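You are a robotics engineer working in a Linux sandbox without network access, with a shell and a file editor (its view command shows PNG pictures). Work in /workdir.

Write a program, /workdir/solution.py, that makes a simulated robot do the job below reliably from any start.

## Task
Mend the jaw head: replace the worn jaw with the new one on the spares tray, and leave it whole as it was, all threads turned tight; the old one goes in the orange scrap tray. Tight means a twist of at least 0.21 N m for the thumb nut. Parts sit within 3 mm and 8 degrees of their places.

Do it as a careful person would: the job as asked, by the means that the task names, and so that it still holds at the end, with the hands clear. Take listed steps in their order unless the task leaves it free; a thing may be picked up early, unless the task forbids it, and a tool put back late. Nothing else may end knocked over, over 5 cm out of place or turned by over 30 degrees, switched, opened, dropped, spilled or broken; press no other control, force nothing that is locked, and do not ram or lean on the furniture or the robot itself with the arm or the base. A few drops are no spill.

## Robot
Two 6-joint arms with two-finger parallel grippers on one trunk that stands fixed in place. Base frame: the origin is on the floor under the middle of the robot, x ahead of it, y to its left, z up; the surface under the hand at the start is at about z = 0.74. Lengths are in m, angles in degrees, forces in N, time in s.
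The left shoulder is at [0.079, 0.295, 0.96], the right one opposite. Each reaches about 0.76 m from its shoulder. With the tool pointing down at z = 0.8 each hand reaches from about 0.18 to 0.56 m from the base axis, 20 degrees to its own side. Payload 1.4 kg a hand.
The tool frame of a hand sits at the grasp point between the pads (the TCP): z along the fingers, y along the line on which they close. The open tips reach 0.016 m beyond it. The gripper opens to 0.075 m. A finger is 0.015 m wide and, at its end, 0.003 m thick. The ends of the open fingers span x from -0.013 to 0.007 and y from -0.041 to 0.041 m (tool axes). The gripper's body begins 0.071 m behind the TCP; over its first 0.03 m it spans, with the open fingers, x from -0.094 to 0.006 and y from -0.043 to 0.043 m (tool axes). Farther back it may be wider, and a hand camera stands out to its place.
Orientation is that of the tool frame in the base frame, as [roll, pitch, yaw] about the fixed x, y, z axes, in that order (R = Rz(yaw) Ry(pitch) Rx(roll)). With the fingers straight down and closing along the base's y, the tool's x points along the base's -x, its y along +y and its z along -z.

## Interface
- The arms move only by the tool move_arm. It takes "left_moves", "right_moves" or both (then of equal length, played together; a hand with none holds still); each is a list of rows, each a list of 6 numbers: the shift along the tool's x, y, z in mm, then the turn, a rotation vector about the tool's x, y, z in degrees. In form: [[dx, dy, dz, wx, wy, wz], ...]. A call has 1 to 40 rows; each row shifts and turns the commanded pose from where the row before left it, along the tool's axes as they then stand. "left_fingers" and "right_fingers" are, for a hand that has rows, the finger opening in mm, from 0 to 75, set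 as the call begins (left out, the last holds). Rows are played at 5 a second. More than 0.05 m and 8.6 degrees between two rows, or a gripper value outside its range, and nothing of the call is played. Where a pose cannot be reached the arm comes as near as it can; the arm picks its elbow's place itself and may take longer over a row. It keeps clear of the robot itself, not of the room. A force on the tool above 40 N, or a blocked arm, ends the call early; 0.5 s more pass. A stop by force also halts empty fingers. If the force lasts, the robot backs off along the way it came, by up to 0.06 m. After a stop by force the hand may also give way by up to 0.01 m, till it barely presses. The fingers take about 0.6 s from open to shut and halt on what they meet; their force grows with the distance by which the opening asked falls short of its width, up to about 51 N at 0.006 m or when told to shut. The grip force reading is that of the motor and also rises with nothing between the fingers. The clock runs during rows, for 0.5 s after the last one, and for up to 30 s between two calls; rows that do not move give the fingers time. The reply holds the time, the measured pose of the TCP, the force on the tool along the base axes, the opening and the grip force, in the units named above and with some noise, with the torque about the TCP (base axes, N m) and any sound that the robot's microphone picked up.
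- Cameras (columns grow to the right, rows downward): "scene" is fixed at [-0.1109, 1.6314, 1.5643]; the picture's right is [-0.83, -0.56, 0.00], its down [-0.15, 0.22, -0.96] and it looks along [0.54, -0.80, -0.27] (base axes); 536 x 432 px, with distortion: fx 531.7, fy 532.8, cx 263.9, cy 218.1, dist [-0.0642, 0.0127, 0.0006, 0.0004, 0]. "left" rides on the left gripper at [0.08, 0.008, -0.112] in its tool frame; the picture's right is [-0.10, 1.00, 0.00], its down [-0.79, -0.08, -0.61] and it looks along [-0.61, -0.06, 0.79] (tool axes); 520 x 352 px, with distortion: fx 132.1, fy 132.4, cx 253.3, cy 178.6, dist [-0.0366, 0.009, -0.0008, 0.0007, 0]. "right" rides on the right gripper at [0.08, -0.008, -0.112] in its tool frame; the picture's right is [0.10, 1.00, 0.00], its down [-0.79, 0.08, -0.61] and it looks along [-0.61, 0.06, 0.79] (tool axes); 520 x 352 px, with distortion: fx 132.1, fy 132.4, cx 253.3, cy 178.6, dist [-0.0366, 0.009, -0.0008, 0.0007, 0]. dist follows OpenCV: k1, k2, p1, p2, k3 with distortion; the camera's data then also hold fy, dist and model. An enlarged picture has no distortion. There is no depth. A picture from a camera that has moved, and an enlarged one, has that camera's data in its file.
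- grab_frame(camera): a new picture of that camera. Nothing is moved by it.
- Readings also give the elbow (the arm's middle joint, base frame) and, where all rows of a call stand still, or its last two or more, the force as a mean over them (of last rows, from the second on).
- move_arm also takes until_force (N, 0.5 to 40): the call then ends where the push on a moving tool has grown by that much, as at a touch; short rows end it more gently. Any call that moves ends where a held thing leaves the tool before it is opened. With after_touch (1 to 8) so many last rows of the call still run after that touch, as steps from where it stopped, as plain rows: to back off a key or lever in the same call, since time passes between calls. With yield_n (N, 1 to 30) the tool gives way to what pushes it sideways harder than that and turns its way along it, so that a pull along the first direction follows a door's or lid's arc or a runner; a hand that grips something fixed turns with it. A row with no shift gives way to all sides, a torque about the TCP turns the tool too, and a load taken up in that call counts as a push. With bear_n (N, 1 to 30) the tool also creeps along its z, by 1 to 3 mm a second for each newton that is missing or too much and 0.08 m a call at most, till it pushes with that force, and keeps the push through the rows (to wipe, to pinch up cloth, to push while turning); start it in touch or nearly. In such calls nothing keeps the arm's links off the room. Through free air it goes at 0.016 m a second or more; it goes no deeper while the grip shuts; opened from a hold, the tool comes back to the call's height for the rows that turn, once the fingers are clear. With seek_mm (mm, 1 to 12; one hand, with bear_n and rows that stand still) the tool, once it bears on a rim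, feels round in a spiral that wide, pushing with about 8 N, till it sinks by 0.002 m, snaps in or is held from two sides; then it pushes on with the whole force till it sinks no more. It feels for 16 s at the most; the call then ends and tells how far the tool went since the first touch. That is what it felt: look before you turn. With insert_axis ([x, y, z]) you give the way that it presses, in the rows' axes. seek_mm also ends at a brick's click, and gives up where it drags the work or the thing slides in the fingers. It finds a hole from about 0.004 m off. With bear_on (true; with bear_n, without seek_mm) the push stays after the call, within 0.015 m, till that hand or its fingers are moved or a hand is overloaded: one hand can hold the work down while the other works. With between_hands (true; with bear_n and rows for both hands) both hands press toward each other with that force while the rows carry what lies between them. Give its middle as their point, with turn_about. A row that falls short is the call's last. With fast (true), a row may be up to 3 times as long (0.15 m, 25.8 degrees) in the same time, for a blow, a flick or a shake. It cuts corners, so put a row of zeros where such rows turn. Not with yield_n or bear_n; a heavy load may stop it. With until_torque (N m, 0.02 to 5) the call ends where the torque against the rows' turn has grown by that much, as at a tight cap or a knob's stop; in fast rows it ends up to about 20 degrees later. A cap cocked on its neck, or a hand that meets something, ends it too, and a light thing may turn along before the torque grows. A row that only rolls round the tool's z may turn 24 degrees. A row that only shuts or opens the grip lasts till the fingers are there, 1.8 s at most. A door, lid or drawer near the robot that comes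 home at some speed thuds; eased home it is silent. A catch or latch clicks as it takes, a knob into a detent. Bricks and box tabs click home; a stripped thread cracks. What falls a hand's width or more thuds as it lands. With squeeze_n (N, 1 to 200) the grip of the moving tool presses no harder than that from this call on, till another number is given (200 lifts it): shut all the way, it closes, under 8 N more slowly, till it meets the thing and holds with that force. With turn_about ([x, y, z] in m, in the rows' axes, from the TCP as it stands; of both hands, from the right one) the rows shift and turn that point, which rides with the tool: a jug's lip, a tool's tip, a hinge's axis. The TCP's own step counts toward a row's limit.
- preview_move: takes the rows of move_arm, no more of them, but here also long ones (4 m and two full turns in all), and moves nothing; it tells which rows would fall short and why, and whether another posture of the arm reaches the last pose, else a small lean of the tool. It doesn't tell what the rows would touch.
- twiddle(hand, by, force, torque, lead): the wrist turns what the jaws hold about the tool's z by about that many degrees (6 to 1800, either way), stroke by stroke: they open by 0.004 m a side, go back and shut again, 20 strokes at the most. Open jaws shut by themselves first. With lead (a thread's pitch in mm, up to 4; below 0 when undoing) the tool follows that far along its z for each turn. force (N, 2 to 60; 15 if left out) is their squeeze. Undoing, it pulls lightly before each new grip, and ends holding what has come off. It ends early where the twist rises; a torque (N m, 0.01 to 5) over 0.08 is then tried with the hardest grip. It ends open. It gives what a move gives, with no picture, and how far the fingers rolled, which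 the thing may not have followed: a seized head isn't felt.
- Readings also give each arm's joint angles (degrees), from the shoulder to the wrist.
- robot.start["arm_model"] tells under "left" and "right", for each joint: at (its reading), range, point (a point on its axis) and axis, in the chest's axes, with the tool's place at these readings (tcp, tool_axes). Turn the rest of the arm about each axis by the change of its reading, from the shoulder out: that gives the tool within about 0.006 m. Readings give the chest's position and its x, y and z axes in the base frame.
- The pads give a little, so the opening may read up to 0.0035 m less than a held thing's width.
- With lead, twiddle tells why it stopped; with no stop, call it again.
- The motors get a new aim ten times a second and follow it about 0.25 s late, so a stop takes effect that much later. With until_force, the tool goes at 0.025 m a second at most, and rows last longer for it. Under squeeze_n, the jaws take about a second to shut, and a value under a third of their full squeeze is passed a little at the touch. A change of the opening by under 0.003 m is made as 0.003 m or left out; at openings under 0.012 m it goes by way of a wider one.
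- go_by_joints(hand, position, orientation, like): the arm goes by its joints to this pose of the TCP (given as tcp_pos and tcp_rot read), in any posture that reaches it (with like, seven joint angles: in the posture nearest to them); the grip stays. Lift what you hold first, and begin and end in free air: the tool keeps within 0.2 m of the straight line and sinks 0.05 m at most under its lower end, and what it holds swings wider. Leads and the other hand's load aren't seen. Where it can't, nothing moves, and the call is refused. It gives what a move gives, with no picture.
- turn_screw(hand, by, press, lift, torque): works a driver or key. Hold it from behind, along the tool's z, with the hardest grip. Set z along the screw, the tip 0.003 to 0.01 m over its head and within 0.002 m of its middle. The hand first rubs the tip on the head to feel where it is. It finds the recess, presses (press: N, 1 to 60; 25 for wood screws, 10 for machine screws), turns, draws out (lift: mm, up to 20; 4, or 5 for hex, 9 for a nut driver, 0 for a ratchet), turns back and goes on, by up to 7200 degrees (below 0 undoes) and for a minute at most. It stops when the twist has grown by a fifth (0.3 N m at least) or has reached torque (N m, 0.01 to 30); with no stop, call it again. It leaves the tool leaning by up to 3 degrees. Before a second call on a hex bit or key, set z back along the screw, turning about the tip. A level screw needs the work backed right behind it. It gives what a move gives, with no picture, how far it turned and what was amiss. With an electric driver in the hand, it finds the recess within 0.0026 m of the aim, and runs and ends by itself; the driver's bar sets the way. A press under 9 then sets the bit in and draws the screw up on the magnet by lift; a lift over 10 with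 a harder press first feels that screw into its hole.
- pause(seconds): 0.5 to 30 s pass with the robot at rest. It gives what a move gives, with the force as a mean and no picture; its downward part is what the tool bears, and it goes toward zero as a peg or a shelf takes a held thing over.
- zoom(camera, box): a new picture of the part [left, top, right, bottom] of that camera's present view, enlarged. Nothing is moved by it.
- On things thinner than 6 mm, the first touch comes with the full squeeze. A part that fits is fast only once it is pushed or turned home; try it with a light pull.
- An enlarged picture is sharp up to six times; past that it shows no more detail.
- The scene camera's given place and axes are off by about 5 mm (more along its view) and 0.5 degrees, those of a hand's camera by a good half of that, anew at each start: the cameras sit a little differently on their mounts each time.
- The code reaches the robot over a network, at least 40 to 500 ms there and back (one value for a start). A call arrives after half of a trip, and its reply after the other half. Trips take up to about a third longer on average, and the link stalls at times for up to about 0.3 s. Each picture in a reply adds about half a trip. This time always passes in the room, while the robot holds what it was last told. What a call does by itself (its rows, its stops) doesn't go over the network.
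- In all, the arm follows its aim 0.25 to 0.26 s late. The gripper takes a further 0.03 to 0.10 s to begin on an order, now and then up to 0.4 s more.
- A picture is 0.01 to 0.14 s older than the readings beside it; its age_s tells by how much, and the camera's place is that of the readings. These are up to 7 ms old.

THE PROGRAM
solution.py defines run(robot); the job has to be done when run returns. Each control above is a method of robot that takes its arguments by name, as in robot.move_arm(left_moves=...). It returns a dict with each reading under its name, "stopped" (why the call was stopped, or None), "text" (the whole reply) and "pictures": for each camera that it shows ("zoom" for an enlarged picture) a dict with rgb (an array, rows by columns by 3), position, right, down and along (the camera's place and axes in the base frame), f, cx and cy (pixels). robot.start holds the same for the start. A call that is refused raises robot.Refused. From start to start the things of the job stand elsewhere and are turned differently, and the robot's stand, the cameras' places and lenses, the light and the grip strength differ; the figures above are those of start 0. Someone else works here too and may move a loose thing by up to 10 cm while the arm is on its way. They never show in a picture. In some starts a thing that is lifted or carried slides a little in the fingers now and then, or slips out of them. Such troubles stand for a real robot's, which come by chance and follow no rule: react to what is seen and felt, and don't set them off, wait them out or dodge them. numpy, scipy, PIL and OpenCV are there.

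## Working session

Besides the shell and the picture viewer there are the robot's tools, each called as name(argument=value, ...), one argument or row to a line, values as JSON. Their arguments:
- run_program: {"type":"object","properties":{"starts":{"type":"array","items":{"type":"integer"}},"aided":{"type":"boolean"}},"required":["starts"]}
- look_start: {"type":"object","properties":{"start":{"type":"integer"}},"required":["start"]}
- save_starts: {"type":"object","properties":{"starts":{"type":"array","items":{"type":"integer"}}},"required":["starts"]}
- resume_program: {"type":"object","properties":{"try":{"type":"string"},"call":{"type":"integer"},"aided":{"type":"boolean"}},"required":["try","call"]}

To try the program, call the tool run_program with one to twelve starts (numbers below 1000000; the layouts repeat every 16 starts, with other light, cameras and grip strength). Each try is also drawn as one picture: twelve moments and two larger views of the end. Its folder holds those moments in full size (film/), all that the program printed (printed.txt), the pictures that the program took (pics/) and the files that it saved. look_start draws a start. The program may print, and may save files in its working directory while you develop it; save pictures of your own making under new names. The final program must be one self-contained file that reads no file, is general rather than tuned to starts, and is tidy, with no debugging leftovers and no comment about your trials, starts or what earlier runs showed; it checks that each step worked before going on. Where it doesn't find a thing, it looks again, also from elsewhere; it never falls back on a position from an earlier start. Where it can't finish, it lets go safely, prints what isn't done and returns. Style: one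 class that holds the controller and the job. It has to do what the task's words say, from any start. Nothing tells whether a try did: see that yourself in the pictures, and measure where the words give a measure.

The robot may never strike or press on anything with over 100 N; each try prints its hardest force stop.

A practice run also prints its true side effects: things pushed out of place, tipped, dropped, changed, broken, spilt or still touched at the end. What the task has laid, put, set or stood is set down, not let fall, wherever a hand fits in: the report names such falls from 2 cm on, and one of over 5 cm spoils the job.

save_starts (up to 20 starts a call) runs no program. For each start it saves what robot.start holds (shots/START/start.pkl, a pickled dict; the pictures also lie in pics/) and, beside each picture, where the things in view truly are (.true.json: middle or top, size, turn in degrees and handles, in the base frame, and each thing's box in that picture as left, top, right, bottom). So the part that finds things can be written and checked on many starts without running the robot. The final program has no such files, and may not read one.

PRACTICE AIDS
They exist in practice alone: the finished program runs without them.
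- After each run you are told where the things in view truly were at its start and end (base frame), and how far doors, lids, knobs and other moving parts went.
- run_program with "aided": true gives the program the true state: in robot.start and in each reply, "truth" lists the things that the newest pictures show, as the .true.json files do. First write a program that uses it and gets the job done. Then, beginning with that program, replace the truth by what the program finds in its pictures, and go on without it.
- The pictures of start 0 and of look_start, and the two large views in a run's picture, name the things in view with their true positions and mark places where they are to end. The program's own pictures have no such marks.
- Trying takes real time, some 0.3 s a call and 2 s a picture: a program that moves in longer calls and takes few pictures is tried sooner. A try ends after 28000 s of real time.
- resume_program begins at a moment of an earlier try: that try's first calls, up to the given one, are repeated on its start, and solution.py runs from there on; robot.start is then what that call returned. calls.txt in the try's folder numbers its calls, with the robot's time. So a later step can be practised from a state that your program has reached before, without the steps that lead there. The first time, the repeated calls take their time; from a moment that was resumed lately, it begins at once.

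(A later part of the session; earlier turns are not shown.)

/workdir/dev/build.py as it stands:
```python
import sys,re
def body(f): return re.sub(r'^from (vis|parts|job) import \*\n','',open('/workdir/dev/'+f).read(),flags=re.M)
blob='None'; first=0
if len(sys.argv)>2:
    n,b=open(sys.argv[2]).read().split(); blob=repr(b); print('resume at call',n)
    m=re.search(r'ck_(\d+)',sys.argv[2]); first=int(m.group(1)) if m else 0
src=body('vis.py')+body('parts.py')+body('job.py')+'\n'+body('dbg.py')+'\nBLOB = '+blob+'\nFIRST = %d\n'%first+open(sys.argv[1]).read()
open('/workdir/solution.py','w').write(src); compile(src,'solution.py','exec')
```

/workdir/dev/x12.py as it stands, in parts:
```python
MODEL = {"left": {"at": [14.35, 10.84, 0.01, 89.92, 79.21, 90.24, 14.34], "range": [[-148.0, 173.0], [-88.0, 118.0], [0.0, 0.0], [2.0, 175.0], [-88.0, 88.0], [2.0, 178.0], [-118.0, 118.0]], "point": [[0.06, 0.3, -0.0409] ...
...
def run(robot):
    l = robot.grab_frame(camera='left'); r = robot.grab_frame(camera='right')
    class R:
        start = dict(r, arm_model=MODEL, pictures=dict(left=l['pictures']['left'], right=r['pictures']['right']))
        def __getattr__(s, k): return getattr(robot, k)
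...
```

```bash
cd /workdir && sed -n 520,960p dev/job.py
```

```text
        found = []
        for rough in self.spot(arm, part, place):
            found.append(self.make_out(arm, part, rough))
            if found[-1] and found[-1][0][1] > 0.9:
                break
        return sorted(filter(None, found), key=lambda fits: -merit(fits[0]))[:2]

    def spot(self, arm, part, place):
        """The likeliest poses of a part that lies in any way near the place, on the table or on the head."""
        middles = place + lattice(125, 50)
        pic = self.snap(arm, np.vstack([p + prism_corners(ngon(0, 0, 36 + part.box[1, 1], 4), 0, 40) for p in middles]))
        on_head = middles[box_distance(middles, np.eye(4), HEAD_BOX) < 10]
        view, rough = inv(self.camera(arm)), []
        for points in [middles] + [on_head + [0, 0, z] for z in (20, 55, 75) if len(on_head)]:
            guesses = [frame(p) @ T for p in points for poses in lies(part) for T in poses]
            rough += self.fits(pic, view, part.shape, guesses, self.hand_in_view(arm), 36, 3, 8, part.colour,
                               give=(8, 8, 8, 3, 3, 3))
        eye = self.camera(arm)[:3, 3]

        def sight_line(thing, pose):
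            return unit(apply(pose, thing.middle) - eye)

        taken = [sight_line(p, p.pose) for p in self.parts if p.kind == part.kind and p is not part and not p.lost]
        poses = []
        for pose, share, _ in sorted(rough, key=quality, reverse=True):
            if share > 0.55 and all(np.linalg.norm(sight_line(part, pose) - line) > 0.05 for line in taken):
                taken.append(sight_line(part, pose))
                poses.append(pose)
                self.log('rough', round(share, 2), twist(pose))
        self.show('search ' + part.name, pic, view @ (poses or [part.pose])[0], part.shape, self.hand_in_view(arm))
        return poses[:4]

    def make_out(self, arm, part, rough):
        """The fits that a close picture allows for a part seen about at the rough pose, the best first."""
        pic = self.close_up(arm, part, rough, 10 + part.box[1, 1] / 3)
        view, blockers = inv(self.camera(arm)), self.blockers(arm, part)
        middle, level = apply(rough, part.middle), points_of(part, rough)[:, 2].min()
        line = self.camera(arm)[:3, 3] - middle
        found = []
        for poses in lies(part):
            height = apply(poses[0], part.middle)[2]
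            feet = [middle + line * (level + z + height - middle[2]) / line[2] - [0, 0, height] for z in (-8, 0, 8)]
            guesses = [frame(p) @ T for p in feet for T in poses]
            tried = self.fits(pic, view, part.shape, guesses, blockers, 12, 2, give=self.leeway(poses[0]))
            found.append(max(tried, key=merit))

        def sound(candidates):
            kept = []
            for pose, share, count in sorted(candidates, key=merit, reverse=True):
                fresh = share > 0.7 and not any(alike(part, pose, f[0]) for f in kept)
                if fresh and self.is_plausible(part, pose, pic, view, blockers, share):
                    kept.append((pose, share, count))
            return kept

        fits = sound(found)
        if not fits or fits[0][1] < 0.9:
            leaning = self.leaning_fits(arm, pic, part, middle)
            fits = sound(fits + [(T, share - 0.04, count) for T, share, count in leaning])
        twins = [refine([(pic, part.shape)], view @ T, blockers, 7, (8, 8, 8, 2, 2, 2))
                 for f in fits[:1] for T in lookalikes(part, f[0])[1:]]
        fits = sound(fits + [(inv(view) @ T, share - 0.02, count) for T, share, count in twins])
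        self.log('found', part.name, [(round(f[1], 2), f[2], apply(f[0], part.middle).round(), round(lean(f[0]))) for f in fits[:4]], 'level', [(round(f[1], 2), f[2]) for f in found[:len(part.falls) + 1]])
        self.show('found ' + part.name, pic, view @ max(fits or found, key=merit)[0], part.shape, blockers)
        return fits[:4]

    def leaning_fits(self, arm, pic, part, middle):
        """Fits of a part that may lean in any way and lie at any height on the line of sight through middle."""
        view, blockers, line = inv(self.camera(arm)), self.blockers(arm, part), self.camera(arm)[:3, 3] - middle
        size = np.linalg.norm(part.shape['edges'][:, :3] - part.middle, axis=1).max()
        slides = [line * (z - middle[2]) / line[2] for z in range(8, 120, 17)]
        slides = np.array(slides[:3] + [d for d in slides[3:] if box_distance(middle + d, np.eye(4), HEAD_BOX) < size])
        small = shrunk(pic, min(1.0, 45 * np.linalg.norm(line) / size / pic['f']))
        shifts = (lattice(size / 2, size / 10)[:, None] + slides).reshape(-1, 3)
        guesses = [frame(middle) @ T for T in attitudes(part)]
        likely = search(small, view, part.shape, guesses, shifts, size / 10, self.hand_in_view(arm), 100, part.colour)
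        poses = [view @ T for T in likely]

        def refined(picture, starts, reach):
            found = [refine([(picture, part.shape)], T, blockers, reach, np.full(6, 10)) for T in starts]
            return sorted(found, key=merit, reverse=True)

        fits = refined(pic, [f[0] for f in refined(small, poses, 5)[:10]], 7)
        fits += refined(pic, [T for f in fits[:1] for T in lookalikes(part, f[0])], 7)
        return [(inv(view) @ T, share, count) for T, share, count in fits]

    def confirm(self, arm, part, fits, eye):
        """The pose, of those fitted from eye, that a picture from another side bears out best, if it bears out any."""
        middle = apply(fits[0][0], part.middle)
        stands = sorted(self.stands_over(arm, middle),
                        key=lambda T: unit((T @ inv(arm.mount))[:3, 3] - middle) @ unit(eye - middle))
        for stand in stands[:2]:
            self.travel(arm, stand, settle=True, fingers=75)
            pic = self.close_up(arm, part, fits[0][0], 16)
            view, blockers = inv(self.camera(arm)), self.blockers(arm, part)
            guesses = [[frame(unit(eye - middle) * d) @ f[0] for d in (-8, -4, 0, 4, 8)] for f in fits]
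            checks = [max(self.fits(pic, view, part.shape, g, blockers, 4, 2, give=(6, 6, 6, 2, 2, 2)), key=merit)
                      for g in guesses]
            first, (pose, share, _) = max(zip(fits, checks), key=lambda pair: merit(pair[0]) + merit(pair[1]))
            self.log('confirm', [(round(f[1], 2), f[2]) for f in checks], twist(pose))
            self.show('confirm ' + part.name, pic, view @ pose, part.shape, blockers)
            if share > 0.7 and share + first[1] > 1.55 and self.is_plausible(part, pose, pic, view, blockers, share):
                return pose
        return None

    def is_plausible(self, part, pose, pic, view, blockers, share):
        """Whether a fitted pose is mostly in view, takes up nothing else's room and shows the part's colour."""
        seen = seen_edges(pic, view @ pose, part.shape, blockers)[:, :3]
        core = apply(view @ pose, 0.5 * seen + 0.5 * np.array(part.middle))
        others = [s for p in self.parts if p is not part and p.kind == part.kind and not p.lost
                  for s in moved_solids(p.shape['solids'], view @ self.place_of(p))]
        if len(seen) < max(40, 0.55 * len(seen_edges(pic, view @ pose, part.shape))) or any_within(core, others):
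            return False
        if part.colour is None or share > 0.88:
            return True
        inner = pixels(pic, apply(view @ pose, 0.8 * seen + 0.2 * np.array(part.middle)))
        return sample(colours(pic)[part.colour].astype(np.float32), inner[None]).mean() > 0.2

    def note_found(self, part, pose):
        """Takes the pose as the part's own; a nut that stands straight on its stud counts as seated."""
        swing = heading(pose) - heading(part.pose)
        part.pose, part.lost = pose @ frame(yaw=wrap(swing, part.period) - swing if lean(pose) < 45 else 0), False
        off = pose[:3, 3] - part.seat[:3, 3] if part.kind == 'nut' else np.inf * np.ones(3)
        part.seated = np.linalg.norm(off[:2]) < 7 and abs(off[2]) < 14 and lean(pose) < 12

    def stands_over_jaws(self):
        out = self.azimuth(self.worker, np.zeros(3))
        return [frame(yaw=out) @ pointing([20, 0, 135], yaw, 20) for yaw in (0, 40, -40)]

    def tell_worn_jaw(self):
        """The worn jaw is the one whose top is much darker and less yellow than those of the others."""
        arm, dullness = self.worker, []
        self.call_up(arm)
        top = np.array([[x, y, 36.2] for x in (-11, -8, -5, -2, 10, 13) for y in (-6, -3, 0, 3, 6)], float)
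        for stand in self.stands_over_jaws():
            self.travel(arm, stand, settle=True, fingers=75)
            pic = self.look_at_head(arm)
            if pic is None:
                continue
            shine = []
            for jaw in self.jaws:
                P = apply(inv(self.camera(arm)) @ jaw.seat, top)
                P = P[~hidden(P, np.zeros(3), self.blockers(arm, jaw))]
                enough = len(P) > 8
                shine.append(np.median(sample(tones(pic), pixels(pic, P)[None])[0] @ [1, 0, 1.5]) if enough else np.nan)
            dullness.append(np.nanmedian(shine) - np.array(shine))
            mean = np.nan_to_num(np.nanmean(dullness, axis=0))
            self.log('darkness', dullness[-1])
            if len(dullness) > 1 and np.diff(np.sort(mean))[-1] > 0.2:
                self.worn = self.jaws[int(mean.argmax())]
                self.worn.name, self.worn.colour, self.new.seat = 'worn jaw', None, self.worn.seat
                return
        raise RuntimeError('the worn jaw could not be told from the others')

    # ------------------------------------------------------------ planning

    def things_but(self, part):
        return [t for t in (self.spares, self.scrap, *self.parts) if t is not part and t.pose is not None]

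    def clear_of_body(self, T):
        """Whether the hand keeps well off the robot's own body, which stands before the table up to chest height."""
        for middle, radius in HAND_BALLS:
            x, _, z = apply(self.head @ T, middle)
            if np.hypot(max(0, x - BODY_FRONT), max(0, z - BODY_TOP)) < radius + 16:
                return False
        return True

    def edges_but(self, part):
        return np.vstack([BASE['edges'][:, :3]] + [points_of(t, t.pose) for t in self.things_but(part)])

    def fitting_gap(self, part, T, gaps):
        """The first of these openings with which the hand can come down to T and touch nothing but the part."""
        approach, edges = [raised(T, z) for z in (0, 15, 30, 50)], self.edges_but(part)
        solids = [s for t in self.things_but(part) for s in moved_solids(t.shape['solids'], raised(t.pose, -2))]
        points = np.vstack([apply(inv(A), edges) for A in approach])
        points = points[(np.abs(points[:, :2]).max(1) < 110) & (points[:, 2] < 18)]
        for gap in gaps:
            if not any_within(points, gripper_solids(gap) + [CAMERA_HOUSING]):
                fingers = np.vstack([apply(A, finger_shape(gap)['edges'][:, :3]) for A in approach])
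                if not any_within(fingers, BASE['solids'] + solids):
                    return gap
        return None

    def room(self, arm, part, pose, grasp, gaps=None):
        """Degrees left to the joints' limits at and above a grasp; below 0 where the grasp cannot be made.

        A tight place, or an approach that the arm can only nearly follow, counts as little room."""
        T, gaps = pose @ grasp, gaps or openings(part, grasp)
        roll = wrap(bearing(T) - self.azimuth(arm, T[:3, 3]))
        if T[2, 2] > -0.64 or abs(T[2, 1]) > 0.6 or abs(roll) > 125 or self.span(arm, T[:3, 3]) > 710:
            return -90.0
        if (T @ inv(arm.mount))[2, 3] < 28 or apply(T, [-94, 0, -71])[2] < 8 or not self.clear_of_body(T):
            return -90.0
        if any(np.linalg.norm(difference(T, blocked)) < 15 for blocked in part.barred):
            return -90.0
        room = dict(zip(gaps, (90, 10, 5))).get(self.fitting_gap(part, T, gaps), -90)
        if room > 0:
            room = min(room, self.solve(arm, raised(T, -5))[1])
        if room > 0:
            above = self.solve(arm, raised(T, max(40, TRAVEL_HEIGHT - 25 - T[2, 3])))[1]
            room = min(room, max(above, 5) if above > -10 else above)
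        return room

    def ways(self, part, arms, odd=False):
        """The ways (arm, the tool's pose in the part's frame) of holding the part, the handiest first.

        The odd ones serve for a part that has fallen over or lies in a tight place."""
        up = part.pose[2, :3] if odd else np.zeros(3)
        floor = (part.shape['edges'][:, :3] @ up).min()
        grips = [(frame(pad + up * max(0, 10 + floor - pad @ up)) @ turn([roll, 0, 0]), yaws)
                 for pad, roll, yaws in ((part.pad, 0, part.yaws), *part.holds * odd)]
        return [(arm, grip @ pointing([0, 0, 0], yaw, tilt))
                for grip, yaws in grips for tilt in TILTS + ODD_TILTS * odd for yaw in yaws for arm in arms]

    def taking(self, arm, part, grasp, least):
        """The grasp, if it has this much room where the part lies; a nut may be taken from any side."""
        def awkwardness(twin):
            T = part.pose @ twin
            return abs(wrap(bearing(T) - self.azimuth(arm, T[:3, 3]))) + 300 * abs(T[2, 1])

        twins = [frame(yaw=a) @ grasp for a in range(0, 360, 10 if part.kind == 'nut' else 360)]
        twins.sort(key=awkwardness)
        return next((twin for twin in twins if self.room(arm, part, part.pose, twin) > least), None)

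    def free_spots(self, part, cost, turns):
        """Poses on the bare table that keep clear of everything else, place by place in the order of their cost."""
        ticks = np.arange(-MAP_HALF, MAP_HALF + 1, MAP_CELL)
        grid = np.stack(np.broadcast_arrays(ticks[:, None], ticks[None, :], 0.0), -1)
        space = cv2.distanceTransform(np.pad(self.bare, 1).astype(np.uint8), cv2.DIST_L2, 5)[1:-1, 1:-1] * MAP_CELL + 12
        boxes = [(np.eye(4), HEAD_BOX)] + [(t.pose, t.box) for t in self.things_but(part)]
        space = np.min([space, *[box_distance(grid, *box) for box in boxes]], axis=0)
        usable = (space > 35) & (apply(self.head, grid)[..., 0] > 280)

        def cramped(p):
            return 1.5 * max(0, 350 - apply(self.head, p)[0])

        def clear(pose, margin):
            cells = np.rint((points_of(part, pose)[::3, :2] + MAP_HALF) / MAP_CELL).astype(int)
            return space[tuple(np.clip(cells, 0, len(ticks) - 1).T)].min() > margin

        places = grid[::3, ::3][usable[::3, ::3]]
        choices = [(cost(p) + cramped(p) + extra, margin, p) for p in places for margin, extra in ((42, 0), (28, 70))]
        for _, margin, p in sorted(choices, key=lambda c: c[0]):
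            poses = [frame(p) @ T for T in turns if clear(frame(p) @ T, margin)]
            if poses:
                yield poses

    def plan(self, part, goals, ways):
        """The next carry toward one of the goals, if there is one: arm, grasp, pose, and whether that is a goal."""
        for least in (12, 8, 4):
            ends = []
            for arm, grasp in ways:
                goal = next((g for g in goals if self.room(arm, part, g, grasp) > least), None)
                if goal is not None:
                    ends.append((arm, grasp))
                    taking = self.taking(arm, part, grasp, least) if lean(part.pose) < 45 else None
                    if taking is not None:
                        return arm, taking, goal, True
            for carry in self.relays(part, ends[0], least) if ends else ():
                return *carry, False
        return None

    def relays(self, part, end, least):
        """Carries (arm, grasp, pose) to the bare table after which the way end can take the part.

        A part that has fallen over is stood up by quarter turns about the line on which the fingers close."""
        def quarters(grasp):
            return round(lean(laid(part, grasp)) / 90)

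        arms = sorted(self.arms, key=lambda arm: arm is not self.active)
        ways = sorted(self.ways(part, arms, odd=True), key=lambda way: quarters(way[1]))
        takings = ((arm, grasp, self.taking(arm, part, grasp, least)) for arm, grasp in ways)
        for arm, grasp, taking in islice((t for t in takings if t[2] is not None), 4):
            nexts = [w for w in ways if w[0] is arm and quarters(w[1]) == quarters(grasp) - 1] or [end]
            down = laid(part, grasp)

            def cost(p):
                stretch = max(abs(self.span(a, p) - 340) for a in (arm, nexts[0][0]))
                return stretch + 0.1 * np.linalg.norm(p - part.pose[:3, 3])

            def room(T):
                now = self.room(arm, part, T, grasp)
                if now < least:
                    return now
                return min(now, max(self.room(a, part, levelled(T, part.middle), g) for a, g in nexts))

            for poses in islice(self.free_spots(part, cost, [frame(yaw=a) @ down for a in range(0, 360, 10)]), 40):
                rooms = [room(T) for T in poses]
                if max(rooms) > least:
                    yield arm, taking, poses[int(np.argmax(rooms))]

    def slides(self, part):
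        """Ways (arm, the tool's pose in the part's frame, shift) to draw a low, hemmed-in part into the open."""
        middle, floor = apply(part.pose, part.middle), points_of(part, part.pose)[:, 2].min()
        if part.seated or floor > 25:
            return
        edges = self.edges_but(part)
        walls = edges[np.abs(edges[:, 2] - floor - 15) < 17.5, :2]
        solids = moved_solids(part.shape['solids'], part.pose)
        top = next(p for p in middle + np.outer(range(90, -1, -1), [0, 0, 1]) if any_within(p[None], solids))
        now = np.linalg.norm(walls - middle[:2], axis=1).min()

        def gain(shift):
            space = [np.linalg.norm(walls - (middle + s * shift)[:2], axis=1).min() for s in (0.2, 0.4, 0.7, 1)]
            return min(space[-1], 60) - now - 0.15 * self.head[0, :3] @ shift if min(space) > now - 1.5 else 0

        pokes = [(arm, inv(part.pose) @ pointing(top, self.azimuth(arm, top) + yaw, tilt, FINGERTIP))
                 for tilt in (*TILTS, -10, -25, 49) for yaw in sorted(range(-120, 121, 15), key=abs)
                 for arm in self.arms]
        for least in (12, 4):
            roomy = [(arm, poke) for arm, poke in pokes if self.room(arm, part, part.pose, poke, SHUT_GAPS) > least]
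            for shift in takewhile(lambda d: gain(d) > 12, sorted(lattice(66, 11), key=gain, reverse=True)):
                way = [frame(s * shift) @ part.pose for s in (1, 0.75, 0.5, 0.25)]
                for arm, poke in roomy:
                    if all(self.room(arm, part, pose, poke, SHUT_GAPS) > least for pose in way):
                        yield arm, poke, shift

    def spot_aside(self, arm, part):
        """A free place for the held part, nearby and out of the other arm's way."""
        other = next(a for a in self.arms if a is not arm)
        here, grasp = self.place_of(part)[:3, 3] * [1, 1, 0], inv(arm.grip)
        down = laid(part, grasp)
        unturned = bearing(self.tool(arm)) - bearing(down @ grasp)
        turns = [frame(yaw=unturned + a) @ down for a in sorted(range(-150, 181, 30), key=abs)]

        def cost(p):
            in_the_way = part.box[1, 1] / 60 * max(0, 600 - self.span(other, p))
            return np.linalg.norm(p - here) + max(0, self.span(arm, p) - 470) + in_the_way

        for poses in self.free_spots(part, cost, turns):
            for pose in poses:
                if self.room(arm, part, pose, grasp) > 16:
                    return pose
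        raise RuntimeError(f'there is no room to lay the {part.name} down')

    # ------------------------------------------------------------ handling parts

    def close_on(self, arm, part, squeeze=HARD_GRIP):
        """Shuts the fingers; tells whether they hold the part as they should."""
        grasp = inv(part.pose) @ self.tool(arm)
        self.set_fingers(arm, 0, 6, squeeze_n=squeeze)
        if abs(self.gap(arm) - width_in(part, grasp) + 0.4) > 2.0:
            self.state(arm, 'BAD GRIP')
            self.set_fingers(arm, width_in(part, grasp) + 14)
            return False
        if part.kind == 'nut':
            part.pose = part.pose @ frame(yaw=bearing(grasp))
        arm.held, arm.grip = part, inv(self.tool(arm)) @ part.pose
        return True

    def let_go(self, arm):
        """Notes that the hand no longer holds its part, and gives that part."""
        part, part.pose = arm.held, self.place_of(arm.held)
        arm.held, arm.load = None, 0.0
        return part

    def sight(self, arm, part):
        """Looks again where the hand is in relation to the part; tells whether the part was seen."""
        return self.look_at_head(arm) is not None if part.seated else self.measure(arm, part)

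    def approach(self, arm, part, grasp, opening):
        """Brings the hand down to a pose that is given in the part's frame, by looking and correcting in turn."""
        self.call_up(arm)
        goal = part.pose @ grasp
        self.travel(arm, raised(goal, max(30, 72 - goal[2, 3])), settle=True, fingers=opening)
        for attempt in range(5):
            if not self.sight(arm, part):
                raise self.lose(part, 'is not where it was')
            goal, sag = part.pose @ grasp, arm.sag
            off = difference(self.tool(arm), goal)
            if np.linalg.norm(off[:3]) < 1.0 + 0.5 * attempt and np.linalg.norm(off[3:]) < 2.0:
                break
            self.move(arm, goal, settle=True, speed=12)
            self.log('descent', difference(self.tool(arm), goal))
            if self.tool(arm)[2, 3] > goal[2, 3] + 7:
                arm.sag, part.barred = sag, part.barred + [goal]
                raise RuntimeError(f'the hand does not get down to the {part.name} that way')
        self.state(arm, 'round')

    def slide_out(self, part):
        """Draws a part that no grasp reaches into the open, with the shut fingertips on its top."""
        for arm, poke, shift in islice(self.slides(part), 1):
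            self.log('slide', arm.side, bearing(part.pose @ poke), tilt_of(part.pose @ poke), shift)
            self.approach(arm, part, inv(part.pose) @ raised(part.pose @ poke, 5), 0)
            pressed = raised(part.pose @ poke, -10)
            self.move(arm, pressed, frame(shift) @ pressed, speed=3)
            self.state(arm, 'slid')
            self.move(arm, raised(self.tool(arm), 35), speed=8)
            part.pose, part.lost = frame(shift) @ part.pose, True
            return
        raise self.lose(part, 'cannot be carried from where it lies')

    def take(self, arm, part, grasp):
        """Picks the part up; grasp is the tool's pose in the part's frame."""
        gaps = openings(part, grasp)
        self.approach(arm, part, grasp, self.fitting_gap(part, part.pose @ grasp, gaps) or gaps[-1])
        if not self.close_on(arm, part):
            raise RuntimeError(f'the fingers did not get hold of the {part.name}')
        start = self.tool(arm)
        arm.load, part.seated, part.barred = part.weight, False, []
        self.move(arm, start, raised(start, part.entry + 10), speed=3)
        self.state(arm, 'lifted')

    def set_down(self, arm, pose):
        """Sets the held part down on whatever lies at the pose's height, and lifts the hand clear."""
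        part = arm.held
        self.travel(arm, raised(pose, 25) @ inv(arm.grip), settle=True)
        self.measure(arm, part)
        goal = pose @ inv(arm.grip)
        self.move(arm, raised(goal, 8), raised(goal, -4), speed=4)
        arm.load = 0.0
        for depth in (8, 14, 20, 26):
            self.move(arm, raised(goal, -depth), speed=4)
            self.state(arm, 'down')
            if self.lag(arm)[2] > 5:
                break
        if self.lag(arm)[2] <= 5 or self.place_of(part)[2, 3] > pose[2, 3] + 9:
            arm.load = part.weight
            for x, y in np.rint((points_of(part, pose)[:, :2] + MAP_HALF) / MAP_CELL).astype(int):
                self.bare[x - 2:x + 3, y - 2:y + 3] = False
            raise RuntimeError(f'the {part.name} does not come to stand there')
        self.release(arm)
        part.pose, part.dropped = levelled(part.pose, part.middle), False
        if lean(pose) > 2 or not self.measure(arm, part):
            part.lost = True
            self.find(part)

    def release(self, arm):
        """Eases the push, opens the fingers and lifts them clear."""
        self.move(arm, raised(self.tool(arm), -1))
        opening = self.gap(arm) + 16
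        self.let_go(arm)
        self.set_fingers(arm, opening)
        self.move(arm, raised(self.aim(arm), 32), speed=8, settle=True)

    def pick_for(self, part, goals, ways):
        """Takes the part for its next carry toward one of the goals; gives arm, pose and whether that is a goal."""
        for _ in range(4):
            if part.lost:
                self.find(part)
            carry = self.plan(part, goals, ways)
            if carry is not None:
```

```bash
cd /workdir && sed -n 960,1350p dev/job.py; cat dev/dbg.py dev/full.py
```

```text
            if carry is not None:
                arm, grasp, pose, last = carry
                self.log('plan', part.name, arm.side, bearing(grasp), tilt_of(grasp), twist(pose), last)
                self.take(arm, part, grasp)
                return arm, pose, last
            self.slide_out(part)
        raise RuntimeError(f'the {part.name} does not come out into the open')

    def fetch(self, part, goals, ways):
        """Takes the part so that it can be carried to a goal, changing hands or grip on the table if need be."""
        for _ in range(7):
            arm, pose, last = self.pick_for(part, goals, ways)
            if last:
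                return arm, pose
            self.set_down(arm, pose)
        raise RuntimeError(f'the {part.name} could not be brought within reach')

    def homing(self, part):
        """The goal of a part on the head, and the ways of holding it for that."""
        if part.kind != 'nut':
            return [part.seat], self.ways(part, [self.worker])
        out, tilt, half = self.stroke_plan(part)
        return [raised(part.seat, THREAD_LENGTH) @ frame(yaw=out + half)], [(self.worker, pointing(part.pad, 0, tilt))]

    def line_up(self, arm, pose):
        """Holds the part at the pose, by looking at it and at the head in turn."""
        part = arm.held
        for attempt in range(12):
            self.move(arm, pose @ inv(arm.grip), settle=True, speed=8)
            fix = arm.fix
            if self.look_at_head(arm) is None or not self.measure(arm, part):
                continue
            if attempt:
                arm.sag = arm.sag - 0.5 * (arm.fix - fix)
            off = difference(part.pose, pose)
            self.log('line up', off)
            allowed = 0.6 + 0.2 * attempt
            if np.linalg.norm(off[:2]) < allowed and abs(off[2]) < 3 and np.abs(off[3:]).max() < allowed:
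                return
        raise RuntimeError(f'the {part.name} cannot be lined up')

    def presses(self, arm, pose, height):
        """Lines the held part up over the pose and shakes it down, again and again, each time aimed differently."""
        self.travel(arm, raised(pose, height + 12) @ inv(arm.grip), settle=True)
        self.look_at_head(arm)
        self.measure(arm, arm.held)
        for ahead, aside in AIM_SHIFTS:
            goal = frame(apply(frame(yaw=bearing(pose @ inv(arm.grip))), [ahead, aside, 0])) @ pose
            self.line_up(arm, raised(goal, height))
            path = self.line(arm, [raised(goal, -10) @ inv(arm.grip)], speed=1.0)
            self.play(arm, [q + WIGGLE * 0.6 * (-1) ** k for k, q in enumerate(path + [path[-1]] * 4)] + [path[-1]] * 2)
            self.state(arm, 'pressed')
            yield

    def sits(self, arm, part, give=None):
        """Whether a look shows the part in its seat."""
        if self.look_at_head(arm) is None or not self.measure(arm, part, give):
            return False
        off = difference(part.pose, part.seat)
        self.log('sits', off)
        return np.linalg.norm(off[:2]) < 2.2 and off[2] < 2.4 and np.linalg.norm(off[3:]) < 3.5

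    def put_in(self, part):
        """Puts a loose part into its seat on the head."""
        arm, _ = self.fetch(part, *self.homing(part))
        if not any(self.sits(arm, part) for _ in self.presses(arm, part.seat, part.entry + 4)):
            raise RuntimeError(f'the {part.name} does not go into its seat')
        arm.load = 0.0
        self.release(arm)
        if not self.sits(arm, part, (3, 3, 3, 3, 3, 3)):
            raise RuntimeError(f'the {part.name} does not stay in its seat')
        part.seated, part.pose = True, part.seat

    def lies_on_head(self, part):
        if part.lost:
            self.find(part)
        points = points_of(part, part.pose)
        return points[:, 2].min() > 8 and box_distance(points * [1, 1, 0], np.eye(4), HEAD_BOX).min() == 0

    def take_off(self, part):
        """Lifts a part off the head and lays it on the table."""
        if not self.lies_on_head(part):
            return
        if part.kind == 'nut' and part.seated:
            arm, aside = self.unscrew(part), True
        else:
            arm, pose, aside = self.pick_for(part, *self.homing(part))
        self.set_down(arm, self.spot_aside(arm, part) if aside else pose)

    # ------------------------------------------------------------ the thumb nuts

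    def stroke_plan(self, nut):
        """The middle yaw, the tilt and half the swing of the widest strokes that the arm has room for."""
        arm = self.worker
        out = self.azimuth(arm, nut.seat[:3, 3])

        def room(tilt, half):
            poses = [nut.seat @ pointing([0, 0, z], out + a, tilt) for a in (-half, 0, half) for z in (5, 55)]
            return min(self.solve(arm, T)[1] for T in poses)

        return out, *next((s for s in STROKES if room(*s) > 13), max(STROKES, key=lambda s: room(*s)))

    def arc(self, nut, start, end, rise=0.0):
        """Tool poses round the nut on its stud; a full stroke goes between -1 and 1, anticlockwise upward."""
        out, tilt, half = nut.strokes
        point = [*nut.seat[:2, 3], nut.pose[2, 3] + 11.5 + rise]
        count = int(abs(end - start) * half / 7) + 1
        return [pointing(point, out + half * s, tilt) for s in np.linspace(start, end, count)]

    def reach_for(self, nut, at):
        """Brings the open fingers over the nut on its stud."""
        arm = self.worker
        self.call_up(arm)
        nut.strokes = self.stroke_plan(nut)
        self.log('strokes', nut.strokes)
        self.travel(arm, *self.arc(nut, at, at, 28), settle=True, fingers=NUT_OPENING)
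        self.look_at_head(arm)

    def grip_nut(self, nut, start, end, look, squeeze):
        """Swings the open fingers round the nut and shuts them on it; a look measures how high it stands."""
        arm = self.worker
        self.move(arm, *self.arc(nut, start, end), settle=look)
        for _ in range(4):
            lag = self.lag(arm)
            if not look and (abs(lag[2]) > 2.5 or np.linalg.norm(lag[:2]) > 3):
                self.state(arm, 'LAG')
                self.move(arm, *self.arc(nut, end, end), settle=True)
                look = True
            if look:
                nut.pose = frame([*nut.seat[:2, 3], nut.pose[2, 3]], bearing(self.tool(arm)))
                self.look_at_head(arm)
                if not any(self.measure(arm, nut, (ahead, 1.5, 4, .01, .01, .01)) for ahead in (.3, 3)):
                    raise self.lose(nut, 'is not seen on its stud')
                self.move(arm, *self.arc(nut, end, end))
            if abs(self.lag(arm)[2]) < 3.5 and self.close_on(arm, nut, squeeze):
                return
            self.move(arm, *self.arc(nut, end, end), settle=True)
            look = True
        raise RuntimeError(f'the fingers do not get hold of the {nut.name}')

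    def free_nut(self, nut, height):
        """Opens the fingers and leaves the nut on its thread at this height."""
        self.let_go(self.worker)
        nut.pose = frame([*nut.seat[:2, 3], max(height, nut.seat[2, 3])])
        self.set_fingers(self.worker, NUT_OPENING, 2)

    def comes_away(self, nut, at):
        """Pulls at the held nut; if the thread holds it, the pull is eased again."""
        arm = self.worker
        self.move(arm, *self.arc(nut, at, at, 32), speed=8)
        self.state(arm, 'pulled')
        if self.place_of(nut)[2, 3] > nut.pose[2, 3] + 13:
            return True
        self.move(arm, *self.arc(nut, at, at), speed=8)
        return False

    def unscrew(self, nut):
        """Turns the nut off its stud under a light pull, and ends holding it."""
        arm = self.worker
        self.reach_for(nut, -1)
        for stroke in range(60):
            self.grip_nut(nut, 1 if stroke else -1, -1, stroke % 4 == 0, HARD_GRIP)
            height = nut.pose[2, 3]
            self.move(arm, *self.arc(nut, -1, 1, 15), speed=8)
            self.state(arm, 'turned')
            if self.place_of(nut)[2, 3] > height + 4 or height > nut.seat[2, 3] + 6:
                if self.comes_away(nut, 1):
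                    arm.load, nut.seated = nut.weight, False
                    return arm
            else:
                self.move(arm, *self.arc(nut, 1, 1))
            self.free_nut(nut, height + PITCH * nut.strokes[2] / 180)
        raise RuntimeError(f'the {nut.name} does not come off')

    def start_thread(self, nut):
        """Sets the nut on its stud and turns it under a light push until the thread holds it."""
        arm, rest = self.fetch(nut, *self.homing(nut))
        _, _, half = nut.strokes = self.stroke_plan(nut)
        for _ in self.presses(arm, rest, 8.5):
            if self.look_at_head(arm) is None or not self.measure(arm, nut) or nut.pose[2, 3] > rest[2, 3] + 2.5:
                continue
            angles = np.linspace(0, 2 * half, int(half / 3.5) + 1)
            self.move(arm, *[raised(rest @ frame(yaw=-a), -8) @ inv(arm.grip) for a in angles])
            self.state(arm, 'first turn')
            nut.pose = rest
            if not self.comes_away(nut, -1):
                nut.seated = True
                self.free_nut(nut, rest[2, 3])
                return
        raise RuntimeError(f'the {nut.name} does not catch the thread')

    def runs_free(self, nut, look):
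        """One full stroke down the thread, unless the nut is all but down; tells whether it ran without resisting."""
        self.grip_nut(nut, -1, 1, look, LIGHT_GRIP)
        height = nut.pose[2, 3]
        free = height > nut.seat[2, 3] + 0.5 and self.move(self.worker, *self.arc(nut, 1, -1), until_torque=0.15)
        self.state(self.worker, 'turned')
        self.free_nut(nut, height - free * PITCH * nut.strokes[2] / 180)
        return free

    def tighten(self, nut):
        """Turns the nut on in small steps with a hard grip; gives the greatest twist beyond the wrist's friction."""
        arm, half = self.worker, nut.strokes[2]
        steps = np.arange(0.6, -1, -3 / half)
        self.move(arm, *self.arc(nut, 1, 1))
        idle = []
        for s in steps[:5]:
            self.move(arm, *self.arc(nut, s, s) * 3)
            idle.append(self.torque(arm))
        self.grip_nut(nut, steps[4], steps[0], True, HARD_GRIP)
        height, twists = nut.pose[2, 3], []
        for s in steps[1:]:
            self.move(arm, *self.arc(nut, s, s) * 3)
            twists.append(self.torque(arm) - np.mean(idle))
            if len(twists) > 1 and np.mean(twists[-2:]) > TWIST_AIMED:
                break
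        self.log('tighten', nut.name, 'height', height, 'idle', np.array(idle), 'twists', np.array(twists))
        self.free_nut(nut, height)
        return np.convolve(twists, [0.5, 0.5], 'valid').max()

    def screw_on(self, nut):
        """Turns the nut down and tight; one that sticks or spins high up on the stud is taken off again."""
        if nut.lost:
            self.find(nut)
        if nut.seated:
            self.reach_for(nut, -1)
        else:
            self.start_thread(nut)
        heights, tight = [], False
        while not tight and (len(heights) < 12 or heights[-1] < heights[-12] - 0.8):
            twisted = 0.0 if self.runs_free(nut, len(heights) % 4 == 0) else self.tighten(nut)
            tight = twisted > TIGHT + 0.06
            heights.append(nut.pose[2, 3])
        if heights[-1] > nut.seat[2, 3] + 2:
            self.unscrew(nut)
            raise RuntimeError(f'the {nut.name} does not run down its thread')
        self.move(self.worker, raised(self.aim(self.worker), 28), speed=8)
        if not tight:
            raise RuntimeError(f'the {nut.name} does not come tight')
        print(f'The {nut.name} is tight at {twisted:.2f} N m.')

    # ------------------------------------------------------------ the job

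    def scrap_places(self):
        """Poses for a jaw on the scrap tray's floor, the middle first."""
        middle = self.scrap.pose[:3, 3]
        out = self.azimuth(min(self.arms, key=lambda arm: self.span(arm, middle)), middle)
        shifts = sorted(lattice(1, 1) * [28, 18, 0], key=np.linalg.norm)
        return [frame(apply(self.scrap.pose, d + [0, 0, TRAY_FLOOR]), out + a + b)
                for d in shifts for a in (0, 25, -25) for b in (0, 180)]

    def into_scrap_tray(self, arm, pose):
        """Sets the held jaw down in the tray, after a look from above that the tray is still there."""
        self.travel(arm, raised(pose, 75) @ inv(arm.grip))
        pic, camera = self.wide(arm), self.camera(arm)
        middle, rim = self.scrap.pose[:2, 3], self.scrap.box[1, 2]
        orange, seen, grid = plan_view(pic, camera, colours(pic)['reddish'], middle, 90, 4, rim)
        seen &= box_distance(grid, self.scrap.pose, self.scrap.box * [0.85, 0.8, 2]) == 0
        seen[seen] = ~hidden(apply(inv(camera), grid[seen]), np.zeros(3), self.blockers(arm), -2)
        self.log('tray share', orange[seen].mean(), seen.sum())
        self.show('tray', pic, inv(camera) @ self.scrap.pose, self.scrap.shape, [])
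        if seen.sum() < 100 or orange[seen].mean() < 0.85:
            raise RuntimeError('the scrap tray is not where it was')
        self.set_down(arm, pose)

    def lift_out_worn(self):
        """Takes the worn jaw out: into the scrap tray if one carry reaches that, and else onto the table."""
        if self.lies_on_head(self.worn):
            arm, pose, last = self.pick_for(self.worn, self.scrap_places(), self.ways(self.worn, self.arms))
            (self.into_scrap_tray if last else self.set_down)(arm, pose)

    def check_jaws(self):
        """Looks whether each jaw sits in its pocket, and puts in again one that does not."""
        arm = self.worker
        self.call_up(arm)
        unchecked = [jaw for jaw in (*self.jaws, self.new) if jaw is not self.worn]
        for stand in self.stands_over_jaws():
            if any(jaw.seated for jaw in unchecked):
                self.travel(arm, stand, settle=True, fingers=75)
                unchecked = [jaw for jaw in unchecked if not (jaw.seated and self.sits(arm, jaw, (3, 3, 3, 3, 3, 3)))]
                for jaw in (*self.jaws, self.new):
                    jaw.pose = jaw.seat if jaw.seated else jaw.pose
        for jaw in unchecked:
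            self.lose(jaw, 'is out of its pocket')
            self.put_in(jaw)

    def put_ring_back(self):
        """Lays the ring over the jaws once they are seen to sit; a ring that lies askew on them comes off first."""
        self.take_off(self.ring)
        self.check_jaws()
        self.put_in(self.ring)

    def scrap_worn(self):
        """Makes sure that the worn jaw has been set down in the scrap tray."""
        worn, tray = self.worn, self.scrap
        for _ in range(3):
            self.find_tray(tray)
            if worn.lost:
                self.find(worn)
            in_tray = box_distance(apply(worn.pose, worn.middle), tray.pose, tray.box * [0.85, 0.8, 1]) == 0
            if in_tray and not worn.dropped:
                return
            self.into_scrap_tray(*self.fetch(worn, self.scrap_places(), self.ways(worn, self.arms)))
        raise RuntimeError('the worn jaw is not in the scrap tray')

    def regroup(self):
        """Brings the working hand into the clear, empty."""
        arm = self.active
        if arm is None:
            return
        if arm.held is not None and arm.held.seated:
            self.free_nut(arm.held, arm.held.pose[2, 3])
        if arm.held is None and arm.shut:
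            self.set_fingers(arm, min(75, self.gap(arm) + 14))
        goal = self.aloft(self.tool(arm))
        if not self.clear_of_body(self.tool(arm)):
            goal = frame(self.head[0, :3] * 50) @ goal
        self.move(arm, goal, speed=8, settle=True)
        if arm.held is not None:
            self.set_down(arm, self.spot_aside(arm, arm.held))

    def unhand(self):
        """Lowers what a hand still holds until it touches, and lets go of it."""
        for arm in self.arms:
            if arm.held is not None:
                depth = points_of(arm.held, self.place_of(arm.held))[:, 2].min() + 15
                self.move(arm, raised(self.aim(arm), -depth), speed=5, until_force=6)
                self.release(arm)

    def steps(self):
        return [('find the head and the trays', self.survey),
                ('find the new jaw', self.find_new_jaw),
                *[(f'take the {nut.name} off', partial(self.take_off, nut)) for nut in self.nuts],
                ('take the funnel bridge off', partial(self.take_off, self.bridge)),
                ('take the cam ring off', partial(self.take_off, self.ring)),
                ('tell which jaw is worn', self.tell_worn_jaw),
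                ('take the worn jaw out', self.lift_out_worn),
                ('put the new jaw in', partial(self.put_in, self.new)),
                ('put the cam ring back', self.put_ring_back),
                ('put the funnel bridge back', partial(self.put_in, self.bridge)),
                *[(f'screw the {nut.name} on', partial(self.screw_on, nut)) for nut in self.nuts],
                (f'check that the {self.nuts[0].name} is still tight', partial(self.screw_on, self.nuts[0])),
                ('see that the worn jaw is in the scrap tray', self.scrap_worn),
                ('draw the hands clear', lambda: self.park(self.active))]

    def carry_out(self, name, step, tries=8):
        """Tries a step several times, each time from a clear hand; tells whether it worked."""
        for attempt in range(tries):
            try:
                if attempt:
                    self.regroup()
                step()
                return True
            except Exception as trouble:
                self.traced(trouble)
                self.log('TROUBLE', trouble)
                print(f'Trying to {name}: {trouble}.')
        return False

    def run(self):
        """Does the steps in their order; at one that cannot be done it lets go and tells what is left."""
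        steps = self.steps()
        for k, (name, step) in enumerate(steps):
            self.log('STEP', k, name)
            if not self.carry_out(name, step):
                self.carry_out('clear the hand', self.regroup, 2)
                self.carry_out('let go', self.unhand, 1)
                self.carry_out(*steps[-1], 1)
                print('Not done: ' + '; '.join(name for name, _ in steps[k:-1] or steps[k:]) + '.')
                return
        print('The jaw head is mended.')

    def log(self, *a):
        pass

    def show(self, *a):
        pass

    def state(self, *a):
        pass

    def noted(self, *a):
        pass

    def traced(self, *a):
        pass

    def checkpoint(self, *a):
        pass
import base64, pickle, sys, time, traceback, zlib
from PIL import Image
np.set_printoptions(precision=2, suppress=True, linewidth=200)
class Counted:
    def __init__(s, robot, n=0): s._r = robot; s.n = n; s.truth = {}
    def __getattr__(s, k):
        a = getattr(s._r, k)
        if callable(a) and k != 'Refused':
            def f(**kw):
                s.n += 1; r = a(**kw)
                if r.get('truth'): s.truth = r['truth']
                return r
            return f
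        return a
class Dbg(JawHeadJob):
    n = 0; keep = True
    def __init__(self, robot, blob=None):
        if blob is None:
            super().__init__(Counted(robot))
        else:
            n, d = pickle.loads(zlib.decompress(base64.b64decode(blob)))
            self.__dict__.update(d); self.robot = Counted(robot, n)
            for p in self.parts:
                p.__dict__.update(KINDS[p.kind]); p.box = box_of(p.shape); p.__dict__.setdefault('dropped', False); p.__dict__.setdefault('barred', [])
                if p is self.worn: p.colour = None
            for a in self.arms: a.__dict__.setdefault('shut', False); a.limits = np.array([[-147, -87, 22, -87, 3, -117], [172, 117, 140, 87, 177, 117.]]).T
            for t in (self.spares, self.scrap): t.shape = self.make_tray('', '', *(2 * t.box[1, :2]), t.box[1, 2]).shape
        self.t0 = time.time()
    def checkpoint(self, tag):
        saved = [(a.lens, a.finger_shots) for a in self.arms]
        for a in self.arms:
            a.lens = {k: (np.zeros_like(v) if k == 'rgb' else v) for k, v in a.lens.items() if k not in ('tones', 'colours', 'truth')}; a.finger_shots = []
        d = {k: v for k, v in self.__dict__.items() if k != 'robot'}
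        for p in self.parts: p.shape = None
        d['reading'] = {k: v for k, v in self.reading.items() if k not in ('pictures', 'truth')}
        open('ck_%s.txt' % tag.replace(' ', '_'), 'w').write('%d %s' % (self.robot.n, base64.b64encode(zlib.compress(pickle.dumps((self.robot.n, d)))).decode()))
        for a, s in zip(self.arms, saved): a.lens, a.finger_shots = s
        for p in self.parts: p.shape = KINDS[p.kind]['shape']
        self.log('CHECKPOINT', tag, 'call', self.robot.n, 'real', int(time.time() - self.t0))
    def log(self, *a):
        with open('log.txt', 'a') as f:
            print('%6.1f' % self.reading['clock'], *[round(float(x), 2) if isinstance(x, (float, np.floating)) else x for x in a], file=f)
    def show(self, tag, pic, T, s, blockers=()):
        img = pic['rgb'].copy(); E = seen_edges(pic, T, s, blockers)
        if len(E):
            uv, nn, P = project_edges(pic, T, E); pull, c = edge_pull(pic, uv, nn, 1.0)
            for (u, v), ok in zip(uv, (c > .3) & (abs(pull) < 1.2)): img[int(v + .5), int(u + .5)] = (0, 255, 0) if ok else (255, 0, 255)
        Dbg.n += 1; name = 'd%03d_%s' % (Dbg.n, tag.replace(' ', '_'))
        Image.fromarray(img).save(name + '.jpg', quality=88)
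        if Dbg.keep:
            pickle.dump(dict(pic={k: (v if k != 'rgb' else cv2.imencode('.png', v)[1]) for k, v in pic.items() if k not in ('tones', 'colours')}, T=T, blockers=[b.astype(np.float32) for b in blockers],
                             cams={a.side: self.camera(a) for a in self.arms}, mounts={a.side: a.mount for a in self.arms}, truth=self.robot.truth), open(name + '.pkl', 'wb'))
        self.log('   pic', name)
    def state(self, arm, tag=''):
        r = self.reading; h = arm.side
        self.log(tag, 'tool', self.tool(arm)[:3, 3], 'lag', difference(self.tool(arm), self.aim(arm)), 'F', r[h + '_ft_force'], 'T', r[h + '_ft_torque'], 'gap', self.gap(arm), r[h + '_finger_force'], *self.extra())
    def extra(self):
        return [l for l in self.reading['text'].split('\n') if not l.startswith(('clock', 'left_', 'right_', 'chest', 'head pan', 'left joints allow', 'right joints allow', 'stops so far'))]
    def run(self, first=0):
        steps = self.steps()
        def wrapped(k, f):
            def g(): self.step_number = k; f(); self.checkpoint(str(k + 1))
            return g
        listed = [(n, wrapped(k, f)) for k, (n, f) in enumerate(steps)]
        self.log('FIRST', first)
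        for k, (name, step) in list(enumerate(listed))[first:]:
            self.log('STEP', k, name); self.step_number = k
            if not self.carry_out(name, step):
                self.carry_out('clear the hand', self.regroup, 2); self.carry_out('let go', self.unhand, 1)
                print('Not done:', name); return
        print('The jaw head is mended.')
    def traced(self, error):
        self.troubles = getattr(self, 'troubles', 0) + 1
        if self.troubles < 9: self.checkpoint('%dt%d' % (self.step_number, self.troubles))
        if not isinstance(error, RuntimeError): self.log('TROUBLE crash', traceback.format_exc()[-700:])
    def noted(self, arm):
        if self.extra(): self.state(arm, 'NOTE')
def guarded(f):
    def run(robot):
        try: f(robot)
        except Exception: print(traceback.format_exc()[-900:])
    return run
@guarded
def run(robot):
    Dbg(robot, BLOB).run(FIRST)
```

```bash
cd /workdir && sed -i '1s/false/False/g; 1s/true/True/g' dev/x12.py && python3 dev/build.py dev/x12.py && python3 -c "import solution; print('ok')" && sed -n 428,440p runs/030_start1015/calls.txt | cut -c1-200
```

```text
ok
428 1035.4 s move_arm
429 1035.4 s zoom
430 1035.6 s zoom
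431 1036.6 s move_arm
432 1038.1 s move_arm
433 1043.3 s move_arm
434 1043.4 s zoom
435 1043.5 s zoom
436 1051.2 s move_arm
437 1051.2 s zoom
438 1056.7 s move_arm
439 1056.7 s zoom
440 1061.5 s move_arm
```

resume_program(
  try="030_start1015",
  call=433,
  aided=true,
)

```text
start 1015: the program ran to its end; ended at 1044 s after 2 calls; force stops 0; side effects: none; picture: runs/033_start1015/film.png
truly, at the start (base frame, m): jaw middle [0.504, 0.201, 0.781], turned 135.0 degrees; jaw middle [0.462, -0.107, 0.765], turned 16.0 degrees; cam ring middle [0.508, 0.18, 0.812], turned -90.0 degrees; funnel bridge middle [0.525, 0.18, 0.82], turned -90.0 degrees; thumb nut middle [0.525, 0.25, 0.82], turned -90.0 degrees; thumb nut middle [0.525, 0.11, 0.82], turned -90.0 degrees; worn jaw middle [0.504, 0.159, 0.781], turned -135.0 degrees; orange scrap tray top [0.64, -0.12, 0.744], turned -90.0 degrees; spares tray middle [0.465, -0.106, 0.748], turned -74.0 degrees; scrap tray middle [0.64, -0.12, 0.755], turned -90.0 degrees
truly, at the end (base frame, m): jaw middle [0.546, 0.159, 0.781], turned -45.0 degrees; jaw middle [0.504, 0.201, 0.781], turned 135.0 degrees; jaw middle [0.504, 0.159, 0.781], turned -136.0 degrees; cam ring middle [0.509, 0.18, 0.812], turned -90.0 degrees; funnel bridge middle [0.526, 0.179, 0.82], turned -90.0 degrees; thumb nut middle [0.511, 0.36, 0.747], turned -49.0 degrees; thumb nut middle [0.45, 0.22, 0.747], turned -155.0 degrees; worn jaw middle [0.643, -0.124, 0.765], turned -163.0 degrees; orange scrap tray top [0.64, -0.12, 0.744], turned -90.0 degrees; leaflet middle [0.789, 0.242, 0.873], turned -94.0 degrees; spares tray middle [0.465, -0.106, 0.748], turned -74.0 degrees; scrap tray middle [0.64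, -0.12, 0.755], turned -90.0 degrees
Traceback (most recent call last):
  File "solution.py", line 2076, in run
    try: f(robot)
         ~^^^^^^^
  File "solution.py", line 2089, in run
    job = Dbg(R()); job.robot.n = 435; job.step_number = 11
  File "solution.py", line 2015, in __init__
    super().__init__(Counted(robot))
    ~~~~~~~~~~~~~~~~^^^^^^^^^^^^^^^^
  File "solution.py", line 681, in __init__
    self.arms = [self.make_arm(side) for side in SIDES]
                 ~~~~~~~~~~~~~^^^^^^
  File "solution.py", line 710, in make_arm
    chest = frame(np.array(self.reading['chest position']) * 1000, R=np.array(self.reading['chest axes']).T)
                           ~~~~~~~~~~~~^^^^^^^^^^^^^^^^^^
KeyError: 'chest position'
```

```bash
cd /workdir && python3 - <<'E'
s=open('dev/x12.py').read()
s=s.replace("start = dict(r, arm_model=MODEL,","start = dict({'chest position': [0, 0, 0.96], 'chest axes': np.eye(3).tolist()}, **robot.start)\n        start = dict(start, arm_model=MODEL,")
s=s.replace("    class R:","    print([k for k in robot.start], [k for k in r])\n    class R:")
open('dev/x12.py','w').write(s)
E
tail -n +2 dev/x12.py; python3 dev/build.py dev/x12.py; grep -n "chest" runs/030_start1015/printed.txt | head -3; ls runs/030_start1015 | head
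```

```text
@guarded
def run(robot):
    l = robot.grab_frame(camera='left'); r = robot.grab_frame(camera='right')
    print([k for k in robot.start], [k for k in r])
    class R:
        start = dict({'chest position': [0, 0, 0.96], 'chest axes': np.eye(3).tolist()}, **robot.start)
        start = dict(start, arm_model=MODEL, pictures=dict(left=l['pictures']['left'], right=r['pictures']['right']))
        def __getattr__(s, k): return getattr(robot, k)
    job = Dbg(R()); job.robot.n = 435; job.step_number = 11
    for nut, p in zip(job.nuts, ([-70, 30, 0], [-14, 180, 0])): nut.seated, nut.lost, nut.pose = False, True, frame(p)
    job.carry_out('survey', job.survey); job.carry_out('find', lambda: job.find(job.nuts[1])); job.checkpoint('11')
    for nut in job.nuts: job.carry_out(nut.name, lambda: job.screw_on(nut))
    job.park(job.active)
calls.txt
film
film.png
pics
printed.txt
solution.py
```

resume_program(
  try="030_start1015",
  call=433,
  aided=true,
)

```text
start 1015: the program ran to its end; ended at 2131 s after 438 calls; force stops 0; side effects: none; picture: runs/034_start1015/film.png
truly, at the start (base frame, m): jaw middle [0.504, 0.201, 0.781], turned 135.0 degrees; jaw middle [0.462, -0.107, 0.765], turned 16.0 degrees; cam ring middle [0.508, 0.18, 0.812], turned -90.0 degrees; funnel bridge middle [0.525, 0.18, 0.82], turned -90.0 degrees; thumb nut middle [0.525, 0.25, 0.82], turned -90.0 degrees; thumb nut middle [0.525, 0.11, 0.82], turned -90.0 degrees; worn jaw middle [0.504, 0.159, 0.781], turned -135.0 degrees; orange scrap tray top [0.64, -0.12, 0.744], turned -90.0 degrees; spares tray middle [0.465, -0.106, 0.748], turned -74.0 degrees; scrap tray middle [0.64, -0.12, 0.755], turned -90.0 degrees
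truly, at the end (base frame, m): jaw middle [0.546, 0.159, 0.781], turned -45.0 degrees; jaw middle [0.504, 0.2, 0.781], turned 135.0 degrees; jaw middle [0.505, 0.159, 0.781], turned -135.0 degrees; cam ring middle [0.508, 0.179, 0.812], turned -86.0 degrees; funnel bridge middle [0.526, 0.179, 0.82], turned -90.0 degrees; thumb nut middle [0.525, 0.11, 0.82], turned -24.0 degrees; thumb nut middle [0.525, 0.25, 0.82], turned -160.0 degrees; worn jaw middle [0.643, -0.124, 0.765], turned -163.0 degrees; orange scrap tray top [0.64, -0.12, 0.744], turned -90.0 degrees; spares tray middle [0.465, -0.106, 0.748], turned -74.0 degrees
['stopped', 'text', 'clock', 'left_tcp_pos', 'left_tcp_rot', 'left_ft_force', 'left_ft_torque', 'left_finger_gap', 'left_finger_force', 'left_joint angles', 'left_elbow', 'right_tcp_pos', 'right_tcp_rot', 'right_ft_force', 'right_ft_torque', 'right_finger_gap', 'right_finger_force', 'right_joint angles', 'right_elbow', "left joints allow a turn about the tool's z of", 'chest position', 'chest axes', 'head pan, tilt', 'truth', 'pictures', 'arm_model'] ['stopped', 'text', 'taken', 'truth', 'pictures']
The right thumb nut is tight at 0.34 N m.
Trying to left thumb nut: the hand does not get down to the left thumb nut that way.
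The left thumb nut is tight at 0.36 N m.
```

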